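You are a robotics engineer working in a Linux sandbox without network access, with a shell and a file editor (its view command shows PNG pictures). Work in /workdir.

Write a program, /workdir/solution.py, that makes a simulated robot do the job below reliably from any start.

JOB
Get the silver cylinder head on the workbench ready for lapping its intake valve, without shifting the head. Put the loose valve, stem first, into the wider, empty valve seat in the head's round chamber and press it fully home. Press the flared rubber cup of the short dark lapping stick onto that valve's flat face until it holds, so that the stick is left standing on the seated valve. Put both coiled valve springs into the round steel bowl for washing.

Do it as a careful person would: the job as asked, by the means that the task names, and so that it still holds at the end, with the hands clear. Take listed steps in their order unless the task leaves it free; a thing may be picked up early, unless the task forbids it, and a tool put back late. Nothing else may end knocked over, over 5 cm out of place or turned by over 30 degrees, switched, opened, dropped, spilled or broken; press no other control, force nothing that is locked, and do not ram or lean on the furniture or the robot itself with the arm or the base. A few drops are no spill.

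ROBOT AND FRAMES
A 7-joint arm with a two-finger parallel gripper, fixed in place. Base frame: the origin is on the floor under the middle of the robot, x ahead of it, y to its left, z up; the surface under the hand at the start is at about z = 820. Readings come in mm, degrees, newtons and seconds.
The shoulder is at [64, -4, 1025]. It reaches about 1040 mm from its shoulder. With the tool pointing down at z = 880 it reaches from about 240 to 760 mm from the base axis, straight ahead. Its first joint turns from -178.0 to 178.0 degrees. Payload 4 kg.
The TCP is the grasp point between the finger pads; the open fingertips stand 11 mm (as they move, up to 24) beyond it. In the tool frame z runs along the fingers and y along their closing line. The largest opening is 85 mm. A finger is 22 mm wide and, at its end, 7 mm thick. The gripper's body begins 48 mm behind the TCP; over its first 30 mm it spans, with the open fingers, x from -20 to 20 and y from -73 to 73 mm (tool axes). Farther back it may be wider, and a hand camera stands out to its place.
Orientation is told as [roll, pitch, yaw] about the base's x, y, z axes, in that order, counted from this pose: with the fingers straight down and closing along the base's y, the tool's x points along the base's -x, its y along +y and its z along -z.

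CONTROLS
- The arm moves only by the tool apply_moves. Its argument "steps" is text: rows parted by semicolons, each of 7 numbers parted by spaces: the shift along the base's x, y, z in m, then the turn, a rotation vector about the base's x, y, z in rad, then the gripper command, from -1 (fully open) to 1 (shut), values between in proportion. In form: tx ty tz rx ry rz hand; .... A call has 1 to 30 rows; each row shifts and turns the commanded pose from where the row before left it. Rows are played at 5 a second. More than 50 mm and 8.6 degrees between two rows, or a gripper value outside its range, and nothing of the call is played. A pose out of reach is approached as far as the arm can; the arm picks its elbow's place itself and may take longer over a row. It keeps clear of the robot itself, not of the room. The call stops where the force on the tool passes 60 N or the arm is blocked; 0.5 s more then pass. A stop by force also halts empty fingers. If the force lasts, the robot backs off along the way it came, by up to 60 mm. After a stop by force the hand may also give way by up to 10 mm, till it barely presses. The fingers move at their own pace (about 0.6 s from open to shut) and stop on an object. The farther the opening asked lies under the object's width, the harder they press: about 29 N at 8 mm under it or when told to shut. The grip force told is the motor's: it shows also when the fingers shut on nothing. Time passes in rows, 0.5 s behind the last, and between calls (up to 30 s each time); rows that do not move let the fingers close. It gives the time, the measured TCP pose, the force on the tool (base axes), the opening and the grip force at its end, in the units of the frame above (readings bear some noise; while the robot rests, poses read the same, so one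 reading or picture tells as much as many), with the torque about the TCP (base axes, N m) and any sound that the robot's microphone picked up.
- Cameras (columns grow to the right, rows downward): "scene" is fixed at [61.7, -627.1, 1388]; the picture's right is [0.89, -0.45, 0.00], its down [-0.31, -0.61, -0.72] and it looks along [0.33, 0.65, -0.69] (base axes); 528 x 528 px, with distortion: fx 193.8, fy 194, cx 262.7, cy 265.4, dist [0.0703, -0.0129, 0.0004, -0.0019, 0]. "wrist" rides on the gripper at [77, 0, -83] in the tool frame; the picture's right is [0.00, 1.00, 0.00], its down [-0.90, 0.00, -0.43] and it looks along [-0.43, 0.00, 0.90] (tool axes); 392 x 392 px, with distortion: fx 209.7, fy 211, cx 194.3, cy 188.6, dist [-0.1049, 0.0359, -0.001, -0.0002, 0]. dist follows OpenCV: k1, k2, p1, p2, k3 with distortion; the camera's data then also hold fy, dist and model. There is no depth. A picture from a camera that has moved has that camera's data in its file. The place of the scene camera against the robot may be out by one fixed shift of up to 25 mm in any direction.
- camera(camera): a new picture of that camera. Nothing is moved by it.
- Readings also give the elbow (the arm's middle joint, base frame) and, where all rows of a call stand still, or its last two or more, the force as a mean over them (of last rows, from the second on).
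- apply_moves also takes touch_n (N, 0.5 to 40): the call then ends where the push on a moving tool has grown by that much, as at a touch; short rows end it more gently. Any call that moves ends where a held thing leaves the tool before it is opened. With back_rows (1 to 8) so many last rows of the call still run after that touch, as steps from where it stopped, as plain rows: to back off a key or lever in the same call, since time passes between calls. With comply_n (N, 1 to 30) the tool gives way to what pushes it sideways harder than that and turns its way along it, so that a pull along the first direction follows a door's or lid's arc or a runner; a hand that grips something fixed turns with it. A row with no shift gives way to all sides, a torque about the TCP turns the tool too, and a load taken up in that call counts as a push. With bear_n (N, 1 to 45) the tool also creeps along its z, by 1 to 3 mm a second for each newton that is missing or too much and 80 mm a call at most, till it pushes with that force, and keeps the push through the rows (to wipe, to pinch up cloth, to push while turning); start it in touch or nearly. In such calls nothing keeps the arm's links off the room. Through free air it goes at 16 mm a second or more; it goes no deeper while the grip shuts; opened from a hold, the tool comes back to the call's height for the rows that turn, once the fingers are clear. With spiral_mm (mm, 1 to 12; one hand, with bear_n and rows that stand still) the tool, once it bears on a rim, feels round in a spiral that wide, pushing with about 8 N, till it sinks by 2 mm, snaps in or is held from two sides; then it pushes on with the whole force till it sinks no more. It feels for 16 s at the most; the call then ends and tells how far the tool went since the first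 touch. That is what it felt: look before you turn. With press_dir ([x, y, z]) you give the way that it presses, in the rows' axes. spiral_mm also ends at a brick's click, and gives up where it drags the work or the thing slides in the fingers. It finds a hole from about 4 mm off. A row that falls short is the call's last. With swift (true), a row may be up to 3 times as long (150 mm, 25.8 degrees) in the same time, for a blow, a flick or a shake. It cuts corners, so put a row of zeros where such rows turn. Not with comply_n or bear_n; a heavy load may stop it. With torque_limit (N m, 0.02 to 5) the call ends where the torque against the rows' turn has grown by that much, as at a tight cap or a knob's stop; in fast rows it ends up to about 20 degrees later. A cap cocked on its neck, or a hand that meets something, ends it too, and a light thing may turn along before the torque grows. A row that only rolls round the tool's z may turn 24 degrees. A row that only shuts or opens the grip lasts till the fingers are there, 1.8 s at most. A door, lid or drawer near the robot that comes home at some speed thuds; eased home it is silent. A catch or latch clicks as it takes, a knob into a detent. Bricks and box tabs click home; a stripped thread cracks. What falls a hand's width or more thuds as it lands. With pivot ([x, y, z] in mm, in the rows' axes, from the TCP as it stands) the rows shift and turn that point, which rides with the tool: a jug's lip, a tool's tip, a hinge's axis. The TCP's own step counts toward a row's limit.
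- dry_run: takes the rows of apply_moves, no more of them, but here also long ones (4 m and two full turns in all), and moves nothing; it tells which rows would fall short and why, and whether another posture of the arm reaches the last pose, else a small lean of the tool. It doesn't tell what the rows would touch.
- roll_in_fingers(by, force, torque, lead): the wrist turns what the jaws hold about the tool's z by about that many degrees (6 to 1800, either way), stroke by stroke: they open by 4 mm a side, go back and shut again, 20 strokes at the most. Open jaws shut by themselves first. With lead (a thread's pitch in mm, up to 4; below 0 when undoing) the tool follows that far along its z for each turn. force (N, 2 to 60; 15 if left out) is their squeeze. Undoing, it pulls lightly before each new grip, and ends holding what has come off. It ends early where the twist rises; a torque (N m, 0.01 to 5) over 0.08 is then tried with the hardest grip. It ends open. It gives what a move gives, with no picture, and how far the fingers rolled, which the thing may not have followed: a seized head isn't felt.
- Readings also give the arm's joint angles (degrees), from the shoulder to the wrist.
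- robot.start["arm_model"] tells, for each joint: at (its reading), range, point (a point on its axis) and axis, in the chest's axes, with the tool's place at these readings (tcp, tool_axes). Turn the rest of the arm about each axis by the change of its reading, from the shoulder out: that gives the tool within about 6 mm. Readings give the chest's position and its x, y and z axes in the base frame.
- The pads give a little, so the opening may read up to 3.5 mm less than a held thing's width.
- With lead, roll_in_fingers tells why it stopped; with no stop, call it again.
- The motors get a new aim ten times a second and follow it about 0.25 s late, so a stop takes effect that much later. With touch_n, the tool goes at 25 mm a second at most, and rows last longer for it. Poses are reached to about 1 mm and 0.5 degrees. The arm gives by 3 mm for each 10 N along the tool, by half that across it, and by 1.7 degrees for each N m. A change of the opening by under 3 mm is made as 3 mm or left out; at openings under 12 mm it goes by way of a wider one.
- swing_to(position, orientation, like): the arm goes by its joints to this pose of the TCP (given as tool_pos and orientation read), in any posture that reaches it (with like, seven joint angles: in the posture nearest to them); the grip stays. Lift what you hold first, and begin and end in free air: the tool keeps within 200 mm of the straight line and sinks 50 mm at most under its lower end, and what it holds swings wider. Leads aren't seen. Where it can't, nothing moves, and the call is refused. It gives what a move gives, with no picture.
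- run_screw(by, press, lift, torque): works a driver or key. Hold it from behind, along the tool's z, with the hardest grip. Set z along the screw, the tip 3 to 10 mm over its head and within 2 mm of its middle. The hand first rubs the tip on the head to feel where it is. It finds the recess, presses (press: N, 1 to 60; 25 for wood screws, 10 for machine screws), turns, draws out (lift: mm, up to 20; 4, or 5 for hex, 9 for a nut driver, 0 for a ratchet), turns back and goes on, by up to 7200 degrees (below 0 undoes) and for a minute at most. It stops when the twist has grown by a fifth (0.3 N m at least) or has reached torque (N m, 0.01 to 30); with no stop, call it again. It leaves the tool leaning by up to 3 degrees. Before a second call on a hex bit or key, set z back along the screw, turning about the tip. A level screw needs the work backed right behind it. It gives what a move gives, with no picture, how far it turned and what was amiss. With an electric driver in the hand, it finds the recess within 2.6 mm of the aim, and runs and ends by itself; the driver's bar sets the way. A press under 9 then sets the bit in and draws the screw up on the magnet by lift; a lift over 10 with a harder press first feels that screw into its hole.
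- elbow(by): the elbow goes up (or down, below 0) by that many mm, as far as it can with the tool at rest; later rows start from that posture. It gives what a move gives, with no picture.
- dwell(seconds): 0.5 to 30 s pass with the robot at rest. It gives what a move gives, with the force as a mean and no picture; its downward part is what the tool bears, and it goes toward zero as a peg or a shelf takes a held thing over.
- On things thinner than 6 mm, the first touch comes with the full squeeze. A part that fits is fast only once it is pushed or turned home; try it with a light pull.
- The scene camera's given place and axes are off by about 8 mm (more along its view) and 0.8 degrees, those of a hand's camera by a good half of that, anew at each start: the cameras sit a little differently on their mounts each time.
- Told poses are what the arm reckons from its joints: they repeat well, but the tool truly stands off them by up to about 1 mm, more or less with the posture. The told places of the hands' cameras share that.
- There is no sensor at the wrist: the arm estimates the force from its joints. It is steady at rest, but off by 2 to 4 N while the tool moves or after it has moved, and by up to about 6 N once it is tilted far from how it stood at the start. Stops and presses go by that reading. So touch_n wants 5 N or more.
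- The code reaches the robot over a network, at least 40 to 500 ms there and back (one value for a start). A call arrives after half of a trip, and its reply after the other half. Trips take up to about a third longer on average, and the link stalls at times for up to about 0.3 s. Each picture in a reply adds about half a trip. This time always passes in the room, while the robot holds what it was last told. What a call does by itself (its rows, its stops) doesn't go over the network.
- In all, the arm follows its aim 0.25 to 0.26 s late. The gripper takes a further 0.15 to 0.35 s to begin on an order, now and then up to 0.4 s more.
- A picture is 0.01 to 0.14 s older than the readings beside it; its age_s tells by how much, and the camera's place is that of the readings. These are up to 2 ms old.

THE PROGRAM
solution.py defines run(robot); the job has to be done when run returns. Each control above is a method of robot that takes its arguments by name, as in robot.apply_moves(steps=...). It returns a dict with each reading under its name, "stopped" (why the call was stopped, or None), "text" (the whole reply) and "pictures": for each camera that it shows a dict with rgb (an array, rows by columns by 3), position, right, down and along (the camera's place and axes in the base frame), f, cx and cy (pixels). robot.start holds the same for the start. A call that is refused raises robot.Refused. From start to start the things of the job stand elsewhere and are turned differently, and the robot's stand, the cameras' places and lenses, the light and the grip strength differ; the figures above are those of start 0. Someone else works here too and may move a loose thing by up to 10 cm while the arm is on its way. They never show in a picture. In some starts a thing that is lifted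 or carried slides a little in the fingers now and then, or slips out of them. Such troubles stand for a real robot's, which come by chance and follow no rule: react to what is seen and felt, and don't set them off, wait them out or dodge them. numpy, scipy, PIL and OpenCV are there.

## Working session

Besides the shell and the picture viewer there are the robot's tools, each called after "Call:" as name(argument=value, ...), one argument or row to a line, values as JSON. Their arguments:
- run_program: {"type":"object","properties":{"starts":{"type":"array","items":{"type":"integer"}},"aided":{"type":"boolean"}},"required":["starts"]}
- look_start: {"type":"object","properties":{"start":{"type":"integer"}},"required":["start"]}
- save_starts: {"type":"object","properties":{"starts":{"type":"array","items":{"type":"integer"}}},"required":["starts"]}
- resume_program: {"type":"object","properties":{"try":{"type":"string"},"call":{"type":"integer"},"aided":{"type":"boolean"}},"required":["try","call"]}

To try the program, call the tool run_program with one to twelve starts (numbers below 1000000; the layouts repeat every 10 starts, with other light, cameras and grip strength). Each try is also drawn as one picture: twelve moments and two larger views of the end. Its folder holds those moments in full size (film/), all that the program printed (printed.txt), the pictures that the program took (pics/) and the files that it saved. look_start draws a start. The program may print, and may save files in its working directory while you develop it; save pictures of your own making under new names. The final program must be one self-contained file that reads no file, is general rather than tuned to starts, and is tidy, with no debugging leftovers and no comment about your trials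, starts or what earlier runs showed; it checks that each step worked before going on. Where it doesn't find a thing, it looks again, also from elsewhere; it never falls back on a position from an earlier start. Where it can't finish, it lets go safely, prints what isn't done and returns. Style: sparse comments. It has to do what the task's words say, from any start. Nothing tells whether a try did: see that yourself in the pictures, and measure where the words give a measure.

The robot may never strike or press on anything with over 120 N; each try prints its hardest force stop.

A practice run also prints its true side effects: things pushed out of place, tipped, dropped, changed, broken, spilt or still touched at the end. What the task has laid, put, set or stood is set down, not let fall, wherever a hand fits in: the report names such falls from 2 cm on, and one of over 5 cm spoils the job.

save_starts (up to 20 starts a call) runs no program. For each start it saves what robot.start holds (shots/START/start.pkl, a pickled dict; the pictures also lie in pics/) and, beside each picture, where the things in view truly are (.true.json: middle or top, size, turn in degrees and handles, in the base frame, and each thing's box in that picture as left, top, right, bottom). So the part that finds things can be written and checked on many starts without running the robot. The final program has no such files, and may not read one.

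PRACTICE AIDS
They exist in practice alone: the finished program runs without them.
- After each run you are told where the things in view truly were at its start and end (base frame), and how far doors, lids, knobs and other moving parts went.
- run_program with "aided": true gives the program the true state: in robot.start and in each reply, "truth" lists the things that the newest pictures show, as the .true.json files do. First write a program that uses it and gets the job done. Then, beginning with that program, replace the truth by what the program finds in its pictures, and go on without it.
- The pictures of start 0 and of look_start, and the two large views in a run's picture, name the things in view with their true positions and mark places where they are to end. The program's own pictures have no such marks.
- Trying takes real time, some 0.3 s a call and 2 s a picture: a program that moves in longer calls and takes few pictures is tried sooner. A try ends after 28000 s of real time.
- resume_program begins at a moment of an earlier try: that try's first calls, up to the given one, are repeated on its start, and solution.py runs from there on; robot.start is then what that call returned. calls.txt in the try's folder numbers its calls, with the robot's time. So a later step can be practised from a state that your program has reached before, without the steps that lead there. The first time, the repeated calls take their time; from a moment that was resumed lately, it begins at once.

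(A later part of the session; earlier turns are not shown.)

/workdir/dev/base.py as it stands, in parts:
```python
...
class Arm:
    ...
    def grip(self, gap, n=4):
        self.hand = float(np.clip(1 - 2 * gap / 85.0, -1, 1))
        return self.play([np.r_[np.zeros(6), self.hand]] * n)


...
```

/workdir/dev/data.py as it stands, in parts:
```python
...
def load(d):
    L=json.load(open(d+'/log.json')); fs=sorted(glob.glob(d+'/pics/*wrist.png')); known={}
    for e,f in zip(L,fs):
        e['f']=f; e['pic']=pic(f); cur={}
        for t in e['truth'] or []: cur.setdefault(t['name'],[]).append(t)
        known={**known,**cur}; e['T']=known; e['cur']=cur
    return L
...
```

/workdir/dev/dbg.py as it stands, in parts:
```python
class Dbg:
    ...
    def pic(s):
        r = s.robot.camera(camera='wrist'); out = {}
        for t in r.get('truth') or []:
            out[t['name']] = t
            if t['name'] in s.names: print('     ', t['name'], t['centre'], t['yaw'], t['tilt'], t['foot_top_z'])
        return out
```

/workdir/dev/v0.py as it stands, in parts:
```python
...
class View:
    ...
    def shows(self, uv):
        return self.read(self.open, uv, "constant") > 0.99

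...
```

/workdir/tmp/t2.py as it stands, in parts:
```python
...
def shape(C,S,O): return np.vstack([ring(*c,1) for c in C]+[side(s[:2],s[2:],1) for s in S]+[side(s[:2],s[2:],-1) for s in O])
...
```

```bash
cd /workdir && head -40 runs/018_start8/printed.txt | cut -c1-700
```

```text
[[-175.0, 175.0], [-126.0, 126.0], [-175.0, 175.0], [2.0, 145.0], [-175.0, 175.0], [-117.0, 117.0], [-175.0, 175.0]]
t: 8.8
tool_pos: [559.9, -349.8, 1099.4]
orientation: [-0.1, 26.7, 159.9]
ft_force: [-1.3, 1.1, 0.4]
ft_torque: [-0.23, -0.18, 0.07]
finger_gap: 85.2
gripper_force: 0.1
joint angles: [-40.4, 23.1, -1.5, 73.4, -9.4, 58.4, 22.3]
elbow: [182.0, -111.0, 1411.9]
chest position: [-0.1, 0.1, 1024.7]
chest axes: [[1.0, 0.0, 0.0], [0.0, 1.0, 0.0], [0.0, 0.0, 1.0]] dict_keys(['stopped', 'text', 't', 'tool_pos', 'orientation', 'ft_force', 'ft_torque', 'finger_gap', 'gripper_force', 'joint angles', 'elbow', 'chest position', 'chest axes', 'truth', 'pictures'])
DRY {'stopped': None, 'text': 'would fall short: row 7, 8, 9, 10, 11, 12 (row 7: joint 4 at its end (1 is at the shoulder); short by 5.0 mm and 0.0 degrees; no clear posture reaches the last pose from here)', 'would fall short': 'row 7, 8, 9, 10, 11, 12 (row 7: joint 4 at its end (1 is at the shoulder); short by 5.0 mm and 0.0 degrees; no clear posture reaches the last pose from here)', 'truth': [{'name': 'intake valve', 'centre': [571.0, -353.0, 827.0], 'size': [25.0, 25.0, 68.0], 'yaw': 105.0, 'tilt': 82, 'foot_top_z': [808.0, 847.0]}, {'name': 'valve spring', 'centre': [390.0, -570.0, 840.0], 'size': [22.0, 22.0, 36.0], 'yaw': 90.0, 'tilt': 0, 'foot_top_z': [822.0, 858.0]}, {'name': 'stee
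DRY {'stopped': None, 'text': 'would fall short: row 13, 14, 15, 16, 17, 18, 19, 20, 21, 22, 23, 24, 25, 26, 27, 28, 29 (row 13: joint 6 at its end (1 is at the shoulder); short by 1.0 mm and 3.0 degrees; no clear posture reaches the last pose from here)', 'would fall short': 'row 13, 14, 15, 16, 17, 18, 19, 20, 21, 22, 23, 24, 25, 26, 27, 28, 29 (row 13: joint 6 at its end (1 is at the shoulder); short by 1.0 mm and 3.0 degrees; no clear posture reaches the last pose from here)', 'truth': [{'name': 'intake valve', 'centre': [571.0, -353.0, 827.0], 'size': [25.0, 25.0, 68.0], 'yaw': 105.0, 'tilt': 82, 'foot_top_z': [808.0, 847.0]}, {'name': 'valve spring', 'centre': [390.0, -570.0, 840.0], '
DRY {'stopped': None, 'text': 'would fall short: row 18, 19, 20, 21, 22, 23, 24, 25, 26, 27, 28, 29 (row 18: joint 6 at its end (1 is at the shoulder); short by 1.0 mm and 5.0 degrees; no clear posture reaches the last pose from here)', 'would fall short': 'row 18, 19, 20, 21, 22, 23, 24, 25, 26, 27, 28, 29 (row 18: joint 6 at its end (1 is at the shoulder); short by 1.0 mm and 5.0 degrees; no clear posture reaches the last pose from here)', 'truth': [{'name': 'intake valve', 'centre': [571.0, -353.0, 827.0], 'size': [25.0, 25.0, 68.0], 'yaw': 105.0, 'tilt': 82, 'foot_top_z': [808.0, 847.0]}, {'name': 'valve spring', 'centre': [390.0, -570.0, 840.0], 'size': [22.0, 22.0, 36.0], 'yaw': 90.0, 
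100
DRY {'stopped': None, 'text': 'would fall short: row 8, 9, 10, 11, 12, 13, 14, 15 (row 8: joint 6 at its end (1 is at the shoulder); short by 7.0 mm and 5.0 degrees; no clear posture reaches the last pose from here; it does with the tool turned by [2.0, -9.0, -12.0] degrees about the base axes)', 'would fall short': 'row 8, 9, 10, 11, 12, 13, 14, 15 (row 8: joint 6 at its end (1 is at the shoulder); short by 7.0 mm and 5.0 degrees; no clear posture reaches the last pose from here; it does with the tool turned by [2.0, -9.0, -12.0] degrees about the base axes)', 'truth': [{'name': 'intake valve', 'centre': [571.0, -353.0, 827.0], 'size': [25.0, 25.0, 68.0], 'yaw': 105.0, 'tilt': 82, 'foot_top
68
DRY {'stopped': None, 'text': 'would fall short: row 9 (row 9: joint 6 at its end (1 is at the shoulder); short by 9.0 mm and 7.0 degrees; another posture of the arm reaches the last pose)', 'would fall short': 'row 9 (row 9: joint 6 at its end (1 is at the shoulder); short by 9.0 mm and 7.0 degrees; another posture of the arm reaches the last pose)', 'truth': [{'name': 'intake valve', 'centre': [571.0, -353.0, 827.0], 'size': [25.0, 25.0, 68.0], 'yaw': 105.0, 'tilt': 82, 'foot_top_z': [808.0, 847.0]}, {'name': 'valve spring', 'centre': [390.0, -570.0, 840.0], 'size': [22.0, 22.0, 36.0], 'yaw': 90.0, 'tilt': 0, 'foot_top_z': [822.0, 858.0]}, {'name': 'steel wash bowl', 'centre': [335.0, -229
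38
DRY {'stopped': None, 'text': 'every row is in reach', 'every row is in reach': '', 'truth': [{'name': 'intake valve', 'centre': [571.0, -353.0, 827.0], 'size': [25.0, 25.0, 68.0], 'yaw': 105.0, 'tilt': 82, 'foot_top_z': [808.0, 847.0]}, {'name': 'valve spring', 'centre': [390.0, -570.0, 840.0], 'size': [22.0, 22.0, 36.0], 'yaw': 90.0, 'tilt': 0, 'foot_top_z': [822.0, 858.0]}, {'name': 'steel wash bowl', 'centre': [335.0, -229.0, 850.0], 'size': [146.0, 142.0, 60.0], 'yaw': -90.0, 'tilt': 0, 'foot_top_z': [820.0, 880.0]}, {'name': 'valve spring', 'centre': [378.0, -535.0, 840.0], 'size': [22.0, 22.0, 36.0], 'yaw': 130.0, 'tilt': 0, 'foot_top_z': [822.0, 858.0]}, {'name': 'lapping stick', 'ce
8
DRY {'stopped': None, 'text': 'every row is in reach', 'every row is in reach': '', 'truth': [{'name': 'intake valve', 'centre': [571.0, -353.0, 827.0], 'size': [25.0, 25.0, 68.0], 'yaw': 105.0, 'tilt': 82, 'foot_top_z': [808.0, 847.0]}, {'name': 'valve spring', 'centre': [390.0, -570.0, 840.0], 'size': [22.0, 22.0, 36.0], 'yaw': 90.0, 'tilt': 0, 'foot_top_z': [822.0, 858.0]}, {'name': 'steel wash bowl', 'centre': [335.0, -229.0, 850.0], 'size': [146.0, 142.0, 60.0], 'yaw': -90.0, 'tilt': 0, 'foot_top_z': [820.0, 880.0]}, {'name': 'valve spring', 'centre': [378.0, -535.0, 840.0], 'size': [22.0, 22.0, 36.0], 'yaw': 130.0, 'tilt': 0, 'foot_top_z': [822.0, 858.0]}, {'name': 'lapping stick', 'ce
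-22
DRY {'stopped': None, 'text': 'every row is in reach', 'every row is in reach': '', 'truth': [{'name': 'intake valve', 'centre': [571.0, -353.0, 827.0], 'size': [25.0, 25.0, 68.0], 'yaw': 105.0, 'tilt': 82, 'foot_top_z': [808.0, 847.0]}, {'name': 'valve spring', 'centre': [390.0, -570.0, 840.0], 'size': [22.0, 22.0, 36.0], 'yaw': 90.0, 'tilt': 0, 'foot_top_z': [822.0, 858.0]}, {'name': 'steel wash bowl', 'centre': [335.0, -229.0, 850.0], 'size': [146.0, 142.0, 60.0], 'yaw': -90.0, 'tilt': 0, 'foot_top_z': [820.0, 880.0]}, {'name': 'valve spring', 'centre': [378.0, -535.0, 840.0], 'size': [22.0, 22.0, 36.0], 'yaw': 130.0, 'tilt': 0, 'foot_top_z': [822.0, 858.0]}, {'name': 'lapping stick', 'ce
218
DRY {'stopped': None, 'text': 'would fall short: row 9, 10, 11, 12 (row 9: joint 6 at its end (1 is at the shoulder); short by 5.0 mm and 4.0 degrees; no clear posture reaches the last pose from here; it does with the tool turned by [2.0, -12.0, 9.0] degrees about the base axes)', 'would fall short': 'row 9, 10, 11, 12 (row 9: joint 6 at its end (1 is at the shoulder); short by 5.0 mm and 4.0 degrees; no clear posture reaches the last pose from here; it does with the tool turned by [2.0, -12.0, 9.0] degrees about the base axes)', 'truth': [{'name': 'intake valve', 'centre': [571.0, -353.0, 827.0], 'size': [25.0, 25.0, 68.0], 'yaw': 105.0, 'tilt': 82, 'foot_top_z': [808.0, 847.0]}, {'name': '
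248
DRY {'stopped': None, 'text': 'every row is in reach', 'every row is in reach': '', 'truth': [{'name': 'intake valve', 'centre': [571.0, -353.0, 827.0], 'size': [25.0, 25.0, 68.0], 'yaw': 105.0, 'tilt': 82, 'foot_top_z': [808.0, 847.0]}, {'name': 'valve spring', 'centre': [390.0, -570.0, 840.0], 'size': [22.0, 22.0, 36.0], 'yaw': 90.0, 'tilt': 0, 'foot_top_z': [822.0, 858.0]}, {'name': 'steel wash bowl', 'centre': [335.0, -229.0, 850.0], 'size': [146.0, 142.0, 60.0], 'yaw': -90.0, 'tilt': 0, 'foot_top_z': [820.0, 880.0]}, {'name': 'valve spring', 'centre': [378.0, -535.0, 840.0], 'size': [22.0, 22.0, 36.0], 'yaw': 130.0, 'tilt': 0, 'foot_top_z': [822.0, 858.0]}, {'name': 'lapping stick', 'ce
278
DRY {'stopped': None, 'text': 'every row is in reach', 'every row is in reach': '', 'truth': [{'name': 'intake valve', 'centre': [571.0, -353.0, 827.0], 'size': [25.0, 25.0, 68.0], 'yaw': 105.0, 'tilt': 82, 'foot_top_z': [808.0, 847.0]}, {'name': 'valve spring', 'centre': [390.0, -570.0, 840.0], 'size': [22.0, 22.0, 36.0], 'yaw': 90.0, 'tilt': 0, 'foot_top_z': [822.0, 858.0]}, {'name': 'steel wash bowl', 'centre': [335.0, -229.0, 850.0], 'size': [146.0, 142.0, 60.0], 'yaw': -90.0, 'tilt': 0, 'foot_top_z': [820.0, 880.0]}, {'name': 'valve spring', 'centre': [378.0, -535.0, 840.0], 'size': [22.0, 22.0, 36.0], 'yaw': 130.0, 'tilt': 0, 'foot_top_z': [822.0, 858.0]}, {'name': 'lapping stick', 'ce
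t: 14.1
tool_pos: [523.9, -192.2, 1080.8]
orientation: [-0.3, -54.9, 38.3]
ft_force: [0.3, -2.6, -0.8]
ft_torque: [0.28, -0.17, 0.47]
finger_gap: 85.2
gripper_force: 0.0
joint angles: [-47.3, 22.7, 7.9, 96.8, -60.4, 76.8, -63.1]
elbow: [166.0, -124.1, 1413.0]
```

```bash
cd /workdir && cp dev/v0.py dev/v0_old.py && cat > dev/p1_geometry.py <<'EOF'
"""Seats the intake valve, sticks the lapping stick onto it and puts both valve springs into the bowl.

Lengths are in mm and angles in degrees, in the robot's base frame unless said otherwise.
"""
import copy
import functools
import itertools
from collections import namedtuple

import cv2
import numpy as np
from scipy import fft, ndimage
from scipy.spatial.transform import Rotation as Rot

X, Y, Z = np.eye(3)
DOWN = np.diag([-1.0, 1.0, -1.0])
SHOULDER = np.array([64.0, -4.0, 1025.0])
BENCH_Z = 820.0


class Stuck(Exception):
    """A step cannot be done."""


class Dropped(Exception):
    """The held part has left the fingers."""


# ---------------------------------------------------------------- geometry

def unit(v):
    v = np.asarray(v, float)
    return v / np.maximum(np.linalg.norm(v, axis=-1, keepdims=True), 1e-9)


def apart(a, b):
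    """Distance in plan."""
    return float(np.hypot(a[0] - b[0], a[1] - b[1]))


def wrap(angle):
    return (angle + 180) % 360 - 180


def turn(axis, angle):
    return cv2.Rodrigues(unit(axis) * np.radians(angle))[0]


def heading(yaw, pitch=0.0):
    a, b = np.broadcast_arrays(np.radians(yaw), np.radians(pitch))
    return np.stack([np.cos(a) * np.cos(b), np.sin(a) * np.cos(b), np.sin(b)], -1)


def bearing(v):
    return float(np.degrees(np.arctan2(v[1], v[0])))


def tool_axes(yaw, lean=0.0):
    """Fingers down and turned by yaw; a lean below 0 swings the fingertips toward the camera's side."""
    return turn(Z, yaw) @ turn(Y, -lean) @ DOWN


def yaw_of(R):
    return bearing(R[:, 1]) - 90


def easy_yaw(p):
    """The yaw that leaves the wrist in the middle of its range, with the camera on the far side."""
    return bearing(p - SHOULDER) + 180


def transit(p0, R0, p1, R1):
    """Poses from one pose to another, turning the way that does not wind up the wrist."""
    y0, y1 = yaw_of(R0), yaw_of(R1)
    swing = wrap(y1 - easy_yaw(p1)) - wrap(y0 - easy_yaw(p0)) + wrap(easy_yaw(p1) - easy_yaw(p0))
    start = turn(Z, -y0) @ R0
    tilt = Rot.from_matrix(turn(Z, -y1) @ R1 @ start.T).as_rotvec()
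    count = int(min(24, max(apart(p0, p1) / 30, abs(swing) / 14, np.degrees(np.linalg.norm(tilt)) / 14))) + 2
    return [(p0 + t * (p1 - p0), turn(Z, y0 + t * swing) @ cv2.Rodrigues(t * tilt)[0] @ start)
            for t in np.linspace(0, 1, count)]


def corners(x, y, z):
    return np.array(list(itertools.product(x, y, z)), float)


def to_base(pose, q):
    """Points of a level frame at pose = (x, y, z, yaw), in the base frame."""
    return pose[:3] + np.asarray(q, float) @ turn(Z, pose[3]).T


def to_local(pose, P):
    return (P - pose[:3]) @ turn(Z, pose[3])


def box_distance(q, low, high):
    d = np.maximum(np.subtract(low, q), q - high)
    return np.linalg.norm(np.maximum(d, 0), axis=-1) + np.minimum(d.max(-1), 0)


def line_distance(q, a, b):
    q, ab = q - a, np.subtract(b, a)
    return np.linalg.norm(q - np.clip(q @ ab / (ab @ ab), 0, 1)[..., None] * ab, axis=-1)


# ---------------------------------------------------------------- shapes

def ring(x, y, r, sign, step=2.0):
    """Edge points (x, y, nx, ny, sign) on a circle; sign 1 is brighter outside, -1 inside, 0 either."""
    n = heading(np.linspace(0, 360, max(12, int(2 * np.pi * r / step)), endpoint=False) + 0.1)[:, :2]
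    return np.c_[(x, y) + r * n, n, np.full(len(n), sign)]


def side(a, b, sign, step=2.0):
    """Edge points on a line; outside is to the right of the way from a to b."""
    a, b = np.array(a, float), np.array(b, float)
    p = np.linspace(a, b, max(2, int(np.linalg.norm(b - a) / step)))
    d = unit(b - a)
    return np.c_[p, np.tile([d[1], -d[0], sign], (len(p), 1))]


def rounded_box(a, b, r, sign):
    arcs = ring(0, 0, r, sign, 3.0)
    arcs[:, :2] += np.sign(arcs[:, :2]) * [a - r, b - r]
    return np.vstack([arcs] + [side((k * a, k * (r - b)), (k * a, k * (b - r)), sign, 3.0) for k in (1, -1)]
                     + [side((k * (a - r), k * b), (k * (r - a), k * b), sign, 3.0) for k in (1, -1)])


class Body:
    """A turned part. Its profile lists (distance from the top end, radius, edge sign from there on)."""

    def __init__(self, profile, face=None):
        self.s, self.r, signs = np.array(profile, float).T
        self.length, self.face = self.s[-1], face
        points = np.c_[self.s, self.r]
        normals = np.r_[[[-1, 0]], unit(np.diff(points, axis=0))[:, ::-1] * [-1, 1], [[1, 0]]]
        sides, rims = [], []
        for i, (p, before, n) in enumerate(zip(points, normals, normals[1:])):
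            if before[0] * n[1] - before[1] * n[0] < -0.3:
                angles = np.linspace(0, 2 * np.pi, int(max(12, 4 * p[1])), endpoint=False) + 0.05
                rims += [(*p, *unit(before + n), signs[i], a) for a in angles]
            if n[1] > 0.2:
                count = int(max(1, np.linalg.norm(points[i + 1] - p) / 1.5))
                sides += [(*(p + (points[i + 1] - p) * (k + 0.5) / count), *n, signs[i], hand)
                          for k in range(count) for hand in (-1, 1)]
        self.sides, self.rims = np.array(sides), np.array(rims)

    def outline(self, top, axis, view):
        """Pixels, normals and edge signs of the outline; the sign is nan where it is hidden."""
        eye = view.pose()[0]
        level = (eye - top) @ axis
        away = top + level * axis - eye
        s, r, ns, nr, sign, _ = np.r_[self.sides, self.rims].T
        k = len(self.sides)
        sin = (-ns[:k] * (s[:k] - level) / nr[:k] - r[:k]) / max(np.linalg.norm(away), 1e-3)
        keep = np.r_[np.abs(sin) < 0.95, np.ones(len(self.rims), bool)]
        sin = np.clip(sin, -1, 1)
        cos = np.r_[self.sides[:, 5] * np.sqrt(1 - sin ** 2), np.cos(self.rims[:, 5])]
        out = np.outer(cos, np.cross(axis, unit(away))) + np.outer(np.r_[sin, np.sin(self.rims[:, 5])], unit(away))
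        P = top + s[:, None] * axis + r[:, None] * out
        ray = unit(P - eye)
        N = ns[:, None] * axis + nr[:, None] * out
        across = unit(np.cross(np.cross(axis, out[k:]), ray[k:]))
        N[k:] = across * np.sign((across * N[k:]).sum(1))[:, None]
        t = np.r_[-np.geomspace(0.6, 70, 20), np.geomspace(0.6, 70, 20)]
        q = (P + 0.2 * N - top)[:, None] + t[:, None] * ray[:, None]
        along = q @ axis
        keep &= ((q * q).sum(2) - along ** 2 >= np.interp(along, self.s, self.r, 0, 0) ** 2 - 1e-6).all(1)
        if self.face is not None and level < -5:
            N[s == 0] *= np.sign((N * out).sum(1))[s == 0, None]
            keep, sign = keep | (s == 0), np.where(s == 0, self.face, sign)
        uv = view.project(P)
        return uv, unit(view.project(P + 0.3 * N) - uv), np.where(keep, sign, np.nan)

    def footprint(self):
        """The outline from above when it lies along x, centred."""
        s, r, ns, nr, sign, hand = self.sides.T
        ends = [side((0, self.r[0] - 1), (0, 1 - self.r[0]), sign[0], 1.5),
                side((self.length, 1 - self.r[-1]), (self.length, self.r[-1] - 1), sign[-1], 1.5)]
        return np.vstack([np.c_[s, r * hand, ns, nr * hand, sign]] + ends) - [self.length / 2, 0, 0, 0, 0]


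# The head's frame lies on its top face, with x toward the chain slot.
HEAD = np.vstack([ring(29.28, -32.58, 4.18, 1), ring(-29.52, -32.66, 4.16, 1), ring(31.19, 27.22, 4.16, 1),
                  ring(-32.62, 27.13, 4.57, 1), ring(74.11, -39.49, 2.75, 1), ring(-3.71, 0.28, 26.98, 1),
                  side((62.69, -38), (62.56, 42), 1), side((47.57, 42), (47.7, -38), 1),
                  side((51.5, -41.96), (59, -41.96), 1), side((59, 46.66), (51.5, 46.66), 1),
                  side((74.17, -14), (70.73, 48), -1), side((62, 56.48), (44, 56.48), -1),
                  side((81.88, -46), (83.13, -32), -1)])
HEAD_HEIGHT = 90.0
HEAD_BOXES = [((-64, -56, -90), (86, 57, 0)), ((-29, -92, -90), (27, 83, -18))]
GUIDE = np.array([-0.58, -13.13, -32.0])
SEAT = np.array([-0.58, -13.13, -8.5])
EXHAUST = np.array([-0.5, 13.0, -8.5])
BARE_PATCH = np.array([36.0, -3.0, 0.0])

BOWL, BOWL_HEIGHT = np.r_[ring(0, 0, 72.5, -1, 3.0), ring(0, 0, 65.3, 1, 3.0)], 59.0
TRAY, TRAY_HEIGHT = np.r_[rounded_box(119.8, 79.8, 31, -1), rounded_box(109.5, 69.5, 21, 1)], 44.0

TULIP = [(0, 12.5, 1), (1.2, 12.5, 1), (3.2, 10.4, 1), (4.2, 7.5, 1), (5.5, 5, 1), (7.5, 3.6, 1), (11, 2.8, 1)]
CUP = [(54.9, 3.7, 1), (55, 4.8, 1), (61.5, 6, 1), (65, 8.8, 1), (66, 8.8, 1)]
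SOCKET = [(0, 5.9, 1), (17, 5.9, 1), (17.1, 3.7, 1)]
SPRING = Body([(0, 10, 1), (36, 10, 1)])
HELD_BODIES = {"valve": Body(TULIP + [(18.5, 2.5, 1), (66.8, 2.5, 1), (68, 1.7, 1)], face=0),
               "stick": Body(SOCKET + CUP, face=0), "spring": SPRING}
WIDTHS = {"valve": 25.0, "stick": 12.0, "spring": 20.5}

# How a part can rest: its looks then, the height of its top end, its pitch, and where along it to grip.
Rest = namedtuple("Rest", "kind body rise pitch grip")
RESTS = [Rest("valve", Body(TULIP + [(18.4, 2.5, 1), (18.5, 1.9, -1), (68, 1.8, -1)]), 12.4, -8.4, 0.7),
         Rest("stick", Body(SOCKET + CUP, face=-1), 66, -90, 10),
         Rest("stick", Body([(0, 4.5, -1), (17, 4.5, -1), (17.1, 3.9, 1)] + CUP), 6, 2.6, 9),
         Rest("spring", SPRING, 36, -90, 10),
         Rest("spring", SPRING, 10.3, 0, 18)]


def fingertip(gap):
    return float(np.interp(gap, [0, 25, 45, 65, 85], [23.8, 23.6, 21.7, 17.8, 11.3]))


def finger_parts(gap):
    """Convex parts of both fingers, in the tool frame."""
    g, t = gap / 2, fingertip(gap)
    base = corners((-15, 15), (g, g + 25), (t - 59, t - 40))
    parts = [np.r_[corners((-11, 11), (g, g + 7.5), (t,)), corners((-11, 11), (g, g + 13), (t - 40,))], base,
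             np.r_[base, corners((-19, 19), (8, 60 + gap / 6.5), (-95, -65))]]
    return parts + [p * [1, -1, 1] for p in parts]


@functools.lru_cache(None)
def hand_points(gap):
    """Points all over the hand, its camera and the wrist, in the tool frame."""
    wrist = np.vstack([44 * heading(np.arange(0, 360, 45)) + z * Z for z in (-100, -350)])
    parts = finger_parts(gap) + [wrist, corners((30, 98), (-18, 18), (-117, -85)),
                                 corners((-53, -30), (-18, 18), (-115, -82)), corners((0, 75), (-45, 45), (-180, -145))]
    points = np.vstack(parts + [np.linspace(a, b, 2 + int(np.linalg.norm(a - b) / 5))
                                for part in parts for a, b in itertools.combinations(part, 2)])
    cell = np.select([points[:, 2:] > -18, points[:, 2:] > -125], [4.0, 11.0], 30.0)
    return points[np.unique(np.c_[np.round(points / cell), cell], axis=0, return_index=True)[1]]
EOF
cat > dev/p2_vision.py <<'EOF'


# ---------------------------------------------------------------- vision

class View:
    """A picture of the hand camera at the tool pose p, R."""

    def __init__(self, pic, p, R, gap, camera):
        self.p, self.R, self.camera = p, R, camera
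        self.f = np.array([pic["f"], pic.get("fy", pic["f"])])
        self.c = np.array([pic["cx"], pic["cy"]])
        self.dist = np.array(pic.get("dist", np.zeros(5)), float)
        self.set_gray(cv2.GaussianBlur(np.asarray(pic["rgb"], np.float32), (0, 0), 0.6).mean(2))
        self.open = np.ones_like(self.gray)
        for part in finger_parts(gap) + [corners((-20, 20), (-38, 38), (-95, -57))]:
            self.hide(p + part @ R.T)

    def set_gray(self, gray):
        self.gray, self.tone = gray, np.log(gray + 10)

    def hide(self, points):
        hull = cv2.convexHull(np.round(self.project(points)).astype(np.int32))
        self.open = cv2.polylines(cv2.fillConvexPoly(self.open.copy(), hull, 0), [hull], True, 0, 3)

    def pose(self):
        place, axes = self.camera.mount()
        return self.p + self.R @ place, self.R @ axes

    def project(self, P):
        eye, axes = self.pose()
        q = (P - eye) @ axes
        n = q[..., :2] / np.maximum(q[..., 2:], 5.0)
        k1, k2, p1, p2, k3 = self.dist
        x, y = np.clip(n[..., 0], -1.3, 1.3), np.clip(n[..., 1], -1.3, 1.3)
        r = np.minimum(x * x + y * y, 2.2)
        skew = np.stack([2 * p1 * x * y + p2 * (r + 2 * x * x), p1 * (r + 2 * y * y) + 2 * p2 * x * y], -1)
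        return (n * (1 + r * (k1 + r * (k2 + r * k3)))[..., None] + skew) * self.f + self.c

    def middle(self, z):
        """Where the middle of the picture's open part lies at height z."""
        eye, axes = self.pose()
        ray = axes @ [0, -0.1, 1]
        return eye + ray * (z - eye[2]) / min(ray[2], -0.2)

    def scale(self, P):
        return self.f[0] / np.linalg.norm(P - self.pose()[0])

    def read(self, image, uv, outside="nearest"):
        return ndimage.map_coordinates(image, [uv[..., 1], uv[..., 0]], order=1, mode=outside)

    def shows(self, uv):
        return self.read(self.open, uv, "constant") > 0.99

    def edges(self, uv, normal, sign, reach):
        """For each outline point: how far along its normal the nearest edge lies, and how clear it is."""
        t = np.arange(-reach - 1, reach + 1.01, 0.5)
        g = self.read(self.gray, uv[:, None] + t[:, None] * normal[:, None])
        slope, t, rows = g[:, 2:] - g[:, :-2], t[1:-1], np.arange(len(uv))
        slope = np.where(sign[:, None] == 0, np.abs(slope), slope * sign[:, None])
        i = 1 + np.argmax((slope * np.exp(-0.5 * (t / reach) ** 2))[:, 1:-1], 1)
        for _ in range(2):
            i = np.clip(i + np.argmax([slope[rows, i + k] for k in (-1, 0, 1)], 0) - 1, 1, len(t) - 2)
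        a, b, c = (slope[rows, i + k] for k in (-1, 0, 1))
        offset = t[i] + 0.25 * np.clip((a - c) / np.minimum(a - 2 * b + c, -1e-6), -2, 2)
        return offset, np.clip(6 * b / (g[rows, i + 1] + 25) - 0.2, 0, 1) * (b >= np.maximum(a, c))


class Camera:
    """The hand camera's mount: as given at the start, plus a fitted shift and turn."""

    def __init__(self, pic, p, R):
        axes = np.array([pic["right"], pic["down"], pic["along"]], float).T
        self.place, self.axes = R.T @ (pic["position"] - p), Rot.from_matrix(R.T @ axes).as_matrix()
        self.fix = np.zeros(6)

    def mount(self):
        return self.place + self.axes @ self.fix[:3], self.axes @ cv2.Rodrigues(np.radians(self.fix[3:]))[0]


def fit_edges(outline, x, sigma, views, reaches):
    """Adjusts x till outline(x, view) lies on the pictures' edges; also gives the share of it that does."""
    x = np.array(x, float)
    start, sigma = x.copy(), np.array(sigma, float)
    for reach in reaches:
        H, g = np.diag(sigma ** -2.0), (start - x) / sigma ** 2
        found = visible = 0.0
        for view in views:
            uv, normal, sign = outline(x, view)
            offset, clear = view.edges(uv, normal, np.nan_to_num(sign), reach)
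            seen = view.shows(uv) & view.shows(uv + offset[:, None] * normal) & ~np.isnan(sign)
            if seen.any():
                J = np.stack([((outline(x + d, view)[0] - uv) * normal).sum(1) / 0.02 for d in 0.02 * np.eye(len(x))], 1)
                w = seen * clear / (1 + (offset / (0.3 * reach)) ** 2) ** 2
                H += J.T @ (J * w[:, None])
                g += J.T @ (w * offset)
                found += (seen * clear * np.exp(-offset ** 2)).sum()
                visible += seen.sum()
        x += np.linalg.solve(H, g)
    return x, found / max(visible, 40)


def contrast(view, uv, normal, sign, scale):
    """How well light and dark match an outline and how plain its surroundings are; None if it is hidden."""
    uv, normal, sign = (a[np.abs(sign) == 1] for a in (uv, normal, sign))
    weight = 1 / (np.linalg.norm(uv[:, None] - uv, axis=2) < 1.5).sum(1)
    step = normal * max(1.3, 1.2 * scale)
    seen = view.shows(uv + step) & view.shows(uv - step)
    if weight @ seen <= 0.6 * weight.sum():
        return None
    good = np.tanh(sign * (view.read(view.tone, uv + step) - view.read(view.tone, uv - step)) / 0.25)
    parts = [np.average(good[m], weights=weight[m]) for m in (seen & (sign > 0), seen & (sign < 0)) if m.any()]
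    around = view.read(view.tone, uv + 3 * step)[seen]
    plain = np.average(np.exp(-((around - np.median(around)) / 0.4) ** 2), weights=weight[seen])
    return float(0.5 * (np.mean(parts) + min(parts))), float(plain)


def flat_outline(shape, pose, view):
    """Pixels, normals and edge signs of a level shape at pose = (x, y, z, yaw)."""
    axes = turn(Z, pose[3])[:, :2]
    P = pose[:3] + shape[:, :2] @ axes.T
    uv = view.project(P)
    along = unit(view.project(P + (shape[:, [3, 2]] * [-0.5, 0.5]) @ axes.T) - uv)
    return uv, along[:, ::-1] * [-1, 1], shape[:, 4]


def fit_flat(shape, pose, sigma, views, reaches=(4, 3, 2, 2)):
    return fit_edges(lambda x, view: flat_outline(shape, x, view), pose, sigma, views, reaches)


def find_flat(shape, z, view, yaws, cell, count, near=None):
    """The best few (score, pose) of a level shape at height z, by matching the directions of its edges."""
    mid, size = (view.middle(z), 480) if near is None else (near, 240)
    steps = (np.arange(size) - size // 2) * cell
    grid = np.stack(np.broadcast_arrays(mid[0] + steps[None], mid[1] + steps[:, None], z), -1)
    uv = view.project(grid)
    gy, gx = np.gradient(cv2.GaussianBlur(view.read(view.tone, uv), (0, 0), 0.9))
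    spectrum = fft.fft2(((gx + 1j * gy) / (np.hypot(gx, gy) + 0.04) * view.shows(uv)).astype(np.complex64))
    best, angle = np.zeros((size, size), np.float32), np.zeros((size, size))
    for yaw in yaws:
        spin = np.exp(1j * np.radians(yaw))
        p = np.round((shape[:, 0] + 1j * shape[:, 1]) * spin / cell)
        kernel = np.zeros((size, size), np.complex64)
        np.add.at(kernel, (p.imag.astype(int), p.real.astype(int)), (shape[:, 2] + 1j * shape[:, 3]) * spin * shape[:, 4])
        score = fft.ifft2(spectrum * np.conj(fft.fft2(kernel))).real / len(shape)
        angle[score > best] = yaw
        best = np.maximum(best, score)
    i, j = np.nonzero((best == cv2.dilate(best, np.ones((11, 11)))) & (best > 0.1))
    return [(float(best[i[k], j[k]]), np.r_[grid[i[k], j[k]], angle[i[k], j[k]]])
            for k in np.argsort(-best[i, j])[:count]]


class Part:
    """A small part at rest on a floor; x holds the place of its middle and the bearing of its axis."""

    def __init__(self, rest, x, floor):
        self.rest, self.x, self.floor = rest, np.array(x, float), floor
        self.kind, self.body, self.standing = rest.kind, rest.body, rest.pitch == -90
        self.score = 0.0

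    def pose(self, x=None):
        x = self.x if x is None else x
        axis = heading(x[2], self.rest.pitch)
        return np.r_[x[:2] - axis[:2] * self.body.length / 2, self.floor + self.rest.rise], axis

    def at(self, s):
        top, axis = self.pose()
        return top + s * axis

    @property
    def middle(self):
        return self.at(self.body.length / 2)

    def rate(self, views):
        """Scores it in the views that show it; a single view counts for less."""
        marks = [contrast(v, *self.body.outline(*self.pose(), v), v.scale(self.middle)) for v in views]
        marks = [match * (0.4 + 0.6 * plain) for match, plain in filter(None, marks)]
        self.score = sum(marks) / (len(marks) + 0.3 * (len(marks) < min(2, len(views))) + 1e-9)
        return self.score

    def fit(self, views, reaches=(3, 2, 2)):
        self.x = fit_edges(lambda x, v: self.body.outline(*self.pose(x), v), self.x, (4, 4, 8), views, reaches)[0]
        return self.rate(views)


def rough_poses(rest, view, floor, near):
    body = rest.body
    if rest.pitch == -90:
        ends = [(ring(0, 0, body.r[0], body.face or 1, 1.5), rest.rise), (ring(0, 0, body.r[-1], 1, 1.5), 1)]
        return [pose for shape, z in ends for _, pose in find_flat(shape, floor + z, view, [0], 1.5, 12, near)]
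    z = floor + rest.rise + np.sin(np.radians(rest.pitch)) * body.length / 2
    return [pose for _, pose in find_flat(body.footprint(), z, view, range(0, 360, 5), 1.5, 8, near)]


class Held:
    """A part in the fingers; x holds its top end in the tool frame, its pivot about y and its skew."""

    def __init__(self, part, p, R):
        top, axis = part.pose()
        axis = R.T @ axis
        self.part, self.body = part, HELD_BODIES[part.kind]
        self.x = np.r_[R.T @ (top - p) * [1, 0, 1], bearing(axis[[2, 0]]), np.degrees(np.arcsin(axis[1]))]

    def pose(self, x=None):
        x = self.x if x is None else x
        return x[:3], heading(x[3], x[4])[[1, 2, 0]]

    @property
    def end(self):
        top, axis = self.pose()
        return top + self.body.length * axis

    def points(self):
        top, axis = self.pose()
        around = heading(np.arange(0, 360, 45))[:, :2] @ [Y, np.cross(axis, Y)]
        s = np.linspace(0, self.body.length, 6)
        return np.vstack([top + a * axis + r * around for a, r in zip(s, np.interp(s, self.body.s, self.body.r))])

    def upright(self, yaw):
        """Tool axes that point the part straight down."""
        return turn(Z, yaw) @ turn(X, -self.x[4]) @ turn(Y, -self.x[3]) @ DOWN

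    def outline(self, x, view):
        top, axis = self.pose(x)
        return self.body.outline(view.p + view.R @ top, view.R @ axis, view)

    def measure(self, views):
        """Fits the pose to pictures with different backgrounds, of which the brightest is kept."""
        view = copy.copy(views[0])
        view.set_gray(np.max([v.gray for v in views], 0))
        trials = []
        for pivot in (0, -5, 5, -10, 10, -16, 16, -24, 24):
            x, share = fit_edges(self.outline, self.x + [0, 0, 0, pivot, 0], (2, 0.7, 2, 5, 3), [view], (6, 4, 3, 2, 2))
            uv, normal, sign = self.outline(x, view)
            end = view.project(view.p + view.R @ (x[:3] + self.body.length * self.pose(x)[1]))
            near_end = np.linalg.norm(uv - end, axis=1) < 2 * self.body.r[-1] + 3
            match = contrast(view, uv, normal, np.where(near_end, sign, np.nan), 1.5)
            trials.append((share + 0.5 * (match[0] if match else 0) - 0.002 * abs(x[3] - self.x[3]), x))
        score, x = max(trials, key=lambda t: t[0])
        if score > 0.5:
            self.x = x
        return score > 0.5
EOF
python - <<'EOF'
import pickle,numpy as np
r=pickle.load(open('/workdir/shots/3/start.pkl','rb')); print(np.round(r['arm_model']['point']).tolist(), r['arm_model']['tcp'])
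import json
for s in range(10):
    T={}
    import glob
    for f in glob.glob(f'/workdir/shots/{s}/**/*.true.json',recursive=True):
        j=json.load(open(f)); j=j if isinstance(j,list) else j.get('things',j)
        for t in j: T[t['name']]=t.get('centre') or t.get('middle')
    print(s,{k:T.get(k) for k in('steel wash bowl','oil can','cylinder head')})
EOF
```

```text
[[60.0, 0.0, -128.0], [62.0, -5.0, 0.0], [71.0, -7.0, 210.0], [74.0, 1.0, 420.0], [251.0, 105.0, 458.0], [343.0, 155.0, 477.0], [343.0, 155.0, 309.0]] [342.7, 155.4, 167.1]
0 {'steel wash bowl': [309.0, -171.0, 850.0], 'oil can': [280.0, 50.0, 913.0], 'cylinder head': [534.0, -235.0, 865.0]}
1 {'steel wash bowl': [393.0, 21.0, 850.0], 'oil can': [163.0, 304.0, 913.0], 'cylinder head': [544.0, 282.0, 865.0]}
2 {'steel wash bowl': [395.0, 109.0, 850.0], 'oil can': [163.0, 304.0, 913.0], 'cylinder head': [544.0, 282.0, 865.0]}
3 {'steel wash bowl': [441.0, 149.0, 850.0], 'oil can': [198.0, 340.0, 913.0], 'cylinder head': [579.0, 317.0, 865.0]}
4 {'steel wash bowl': [318.0, -165.0, 850.0], 'oil can': None, 'cylinder head': None}
5 {'steel wash bowl': [279.0, -233.0, 850.0], 'oil can': None, 'cylinder head': [534.0, -185.0, 865.0]}
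6 {'steel wash bowl': [332.0, -169.0, 850.0], 'oil can': [280.0, 100.0, 913.0], 'cylinder head': [534.0, -185.0, 865.0]}
7 {'steel wash bowl': [284.0, -297.0, 850.0], 'oil can': [280.0, 50.0, 913.0], 'cylinder head': [534.0, -235.0, 865.0]}
8 {'steel wash bowl': [335.0, -229.0, 850.0], 'oil can': [280.0, 100.0, 913.0], 'cylinder head': [534.0, -185.0, 865.0]}
9 {'steel wash bowl': [298.0, 114.0, 850.0], 'oil can': None, 'cylinder head': None}
```

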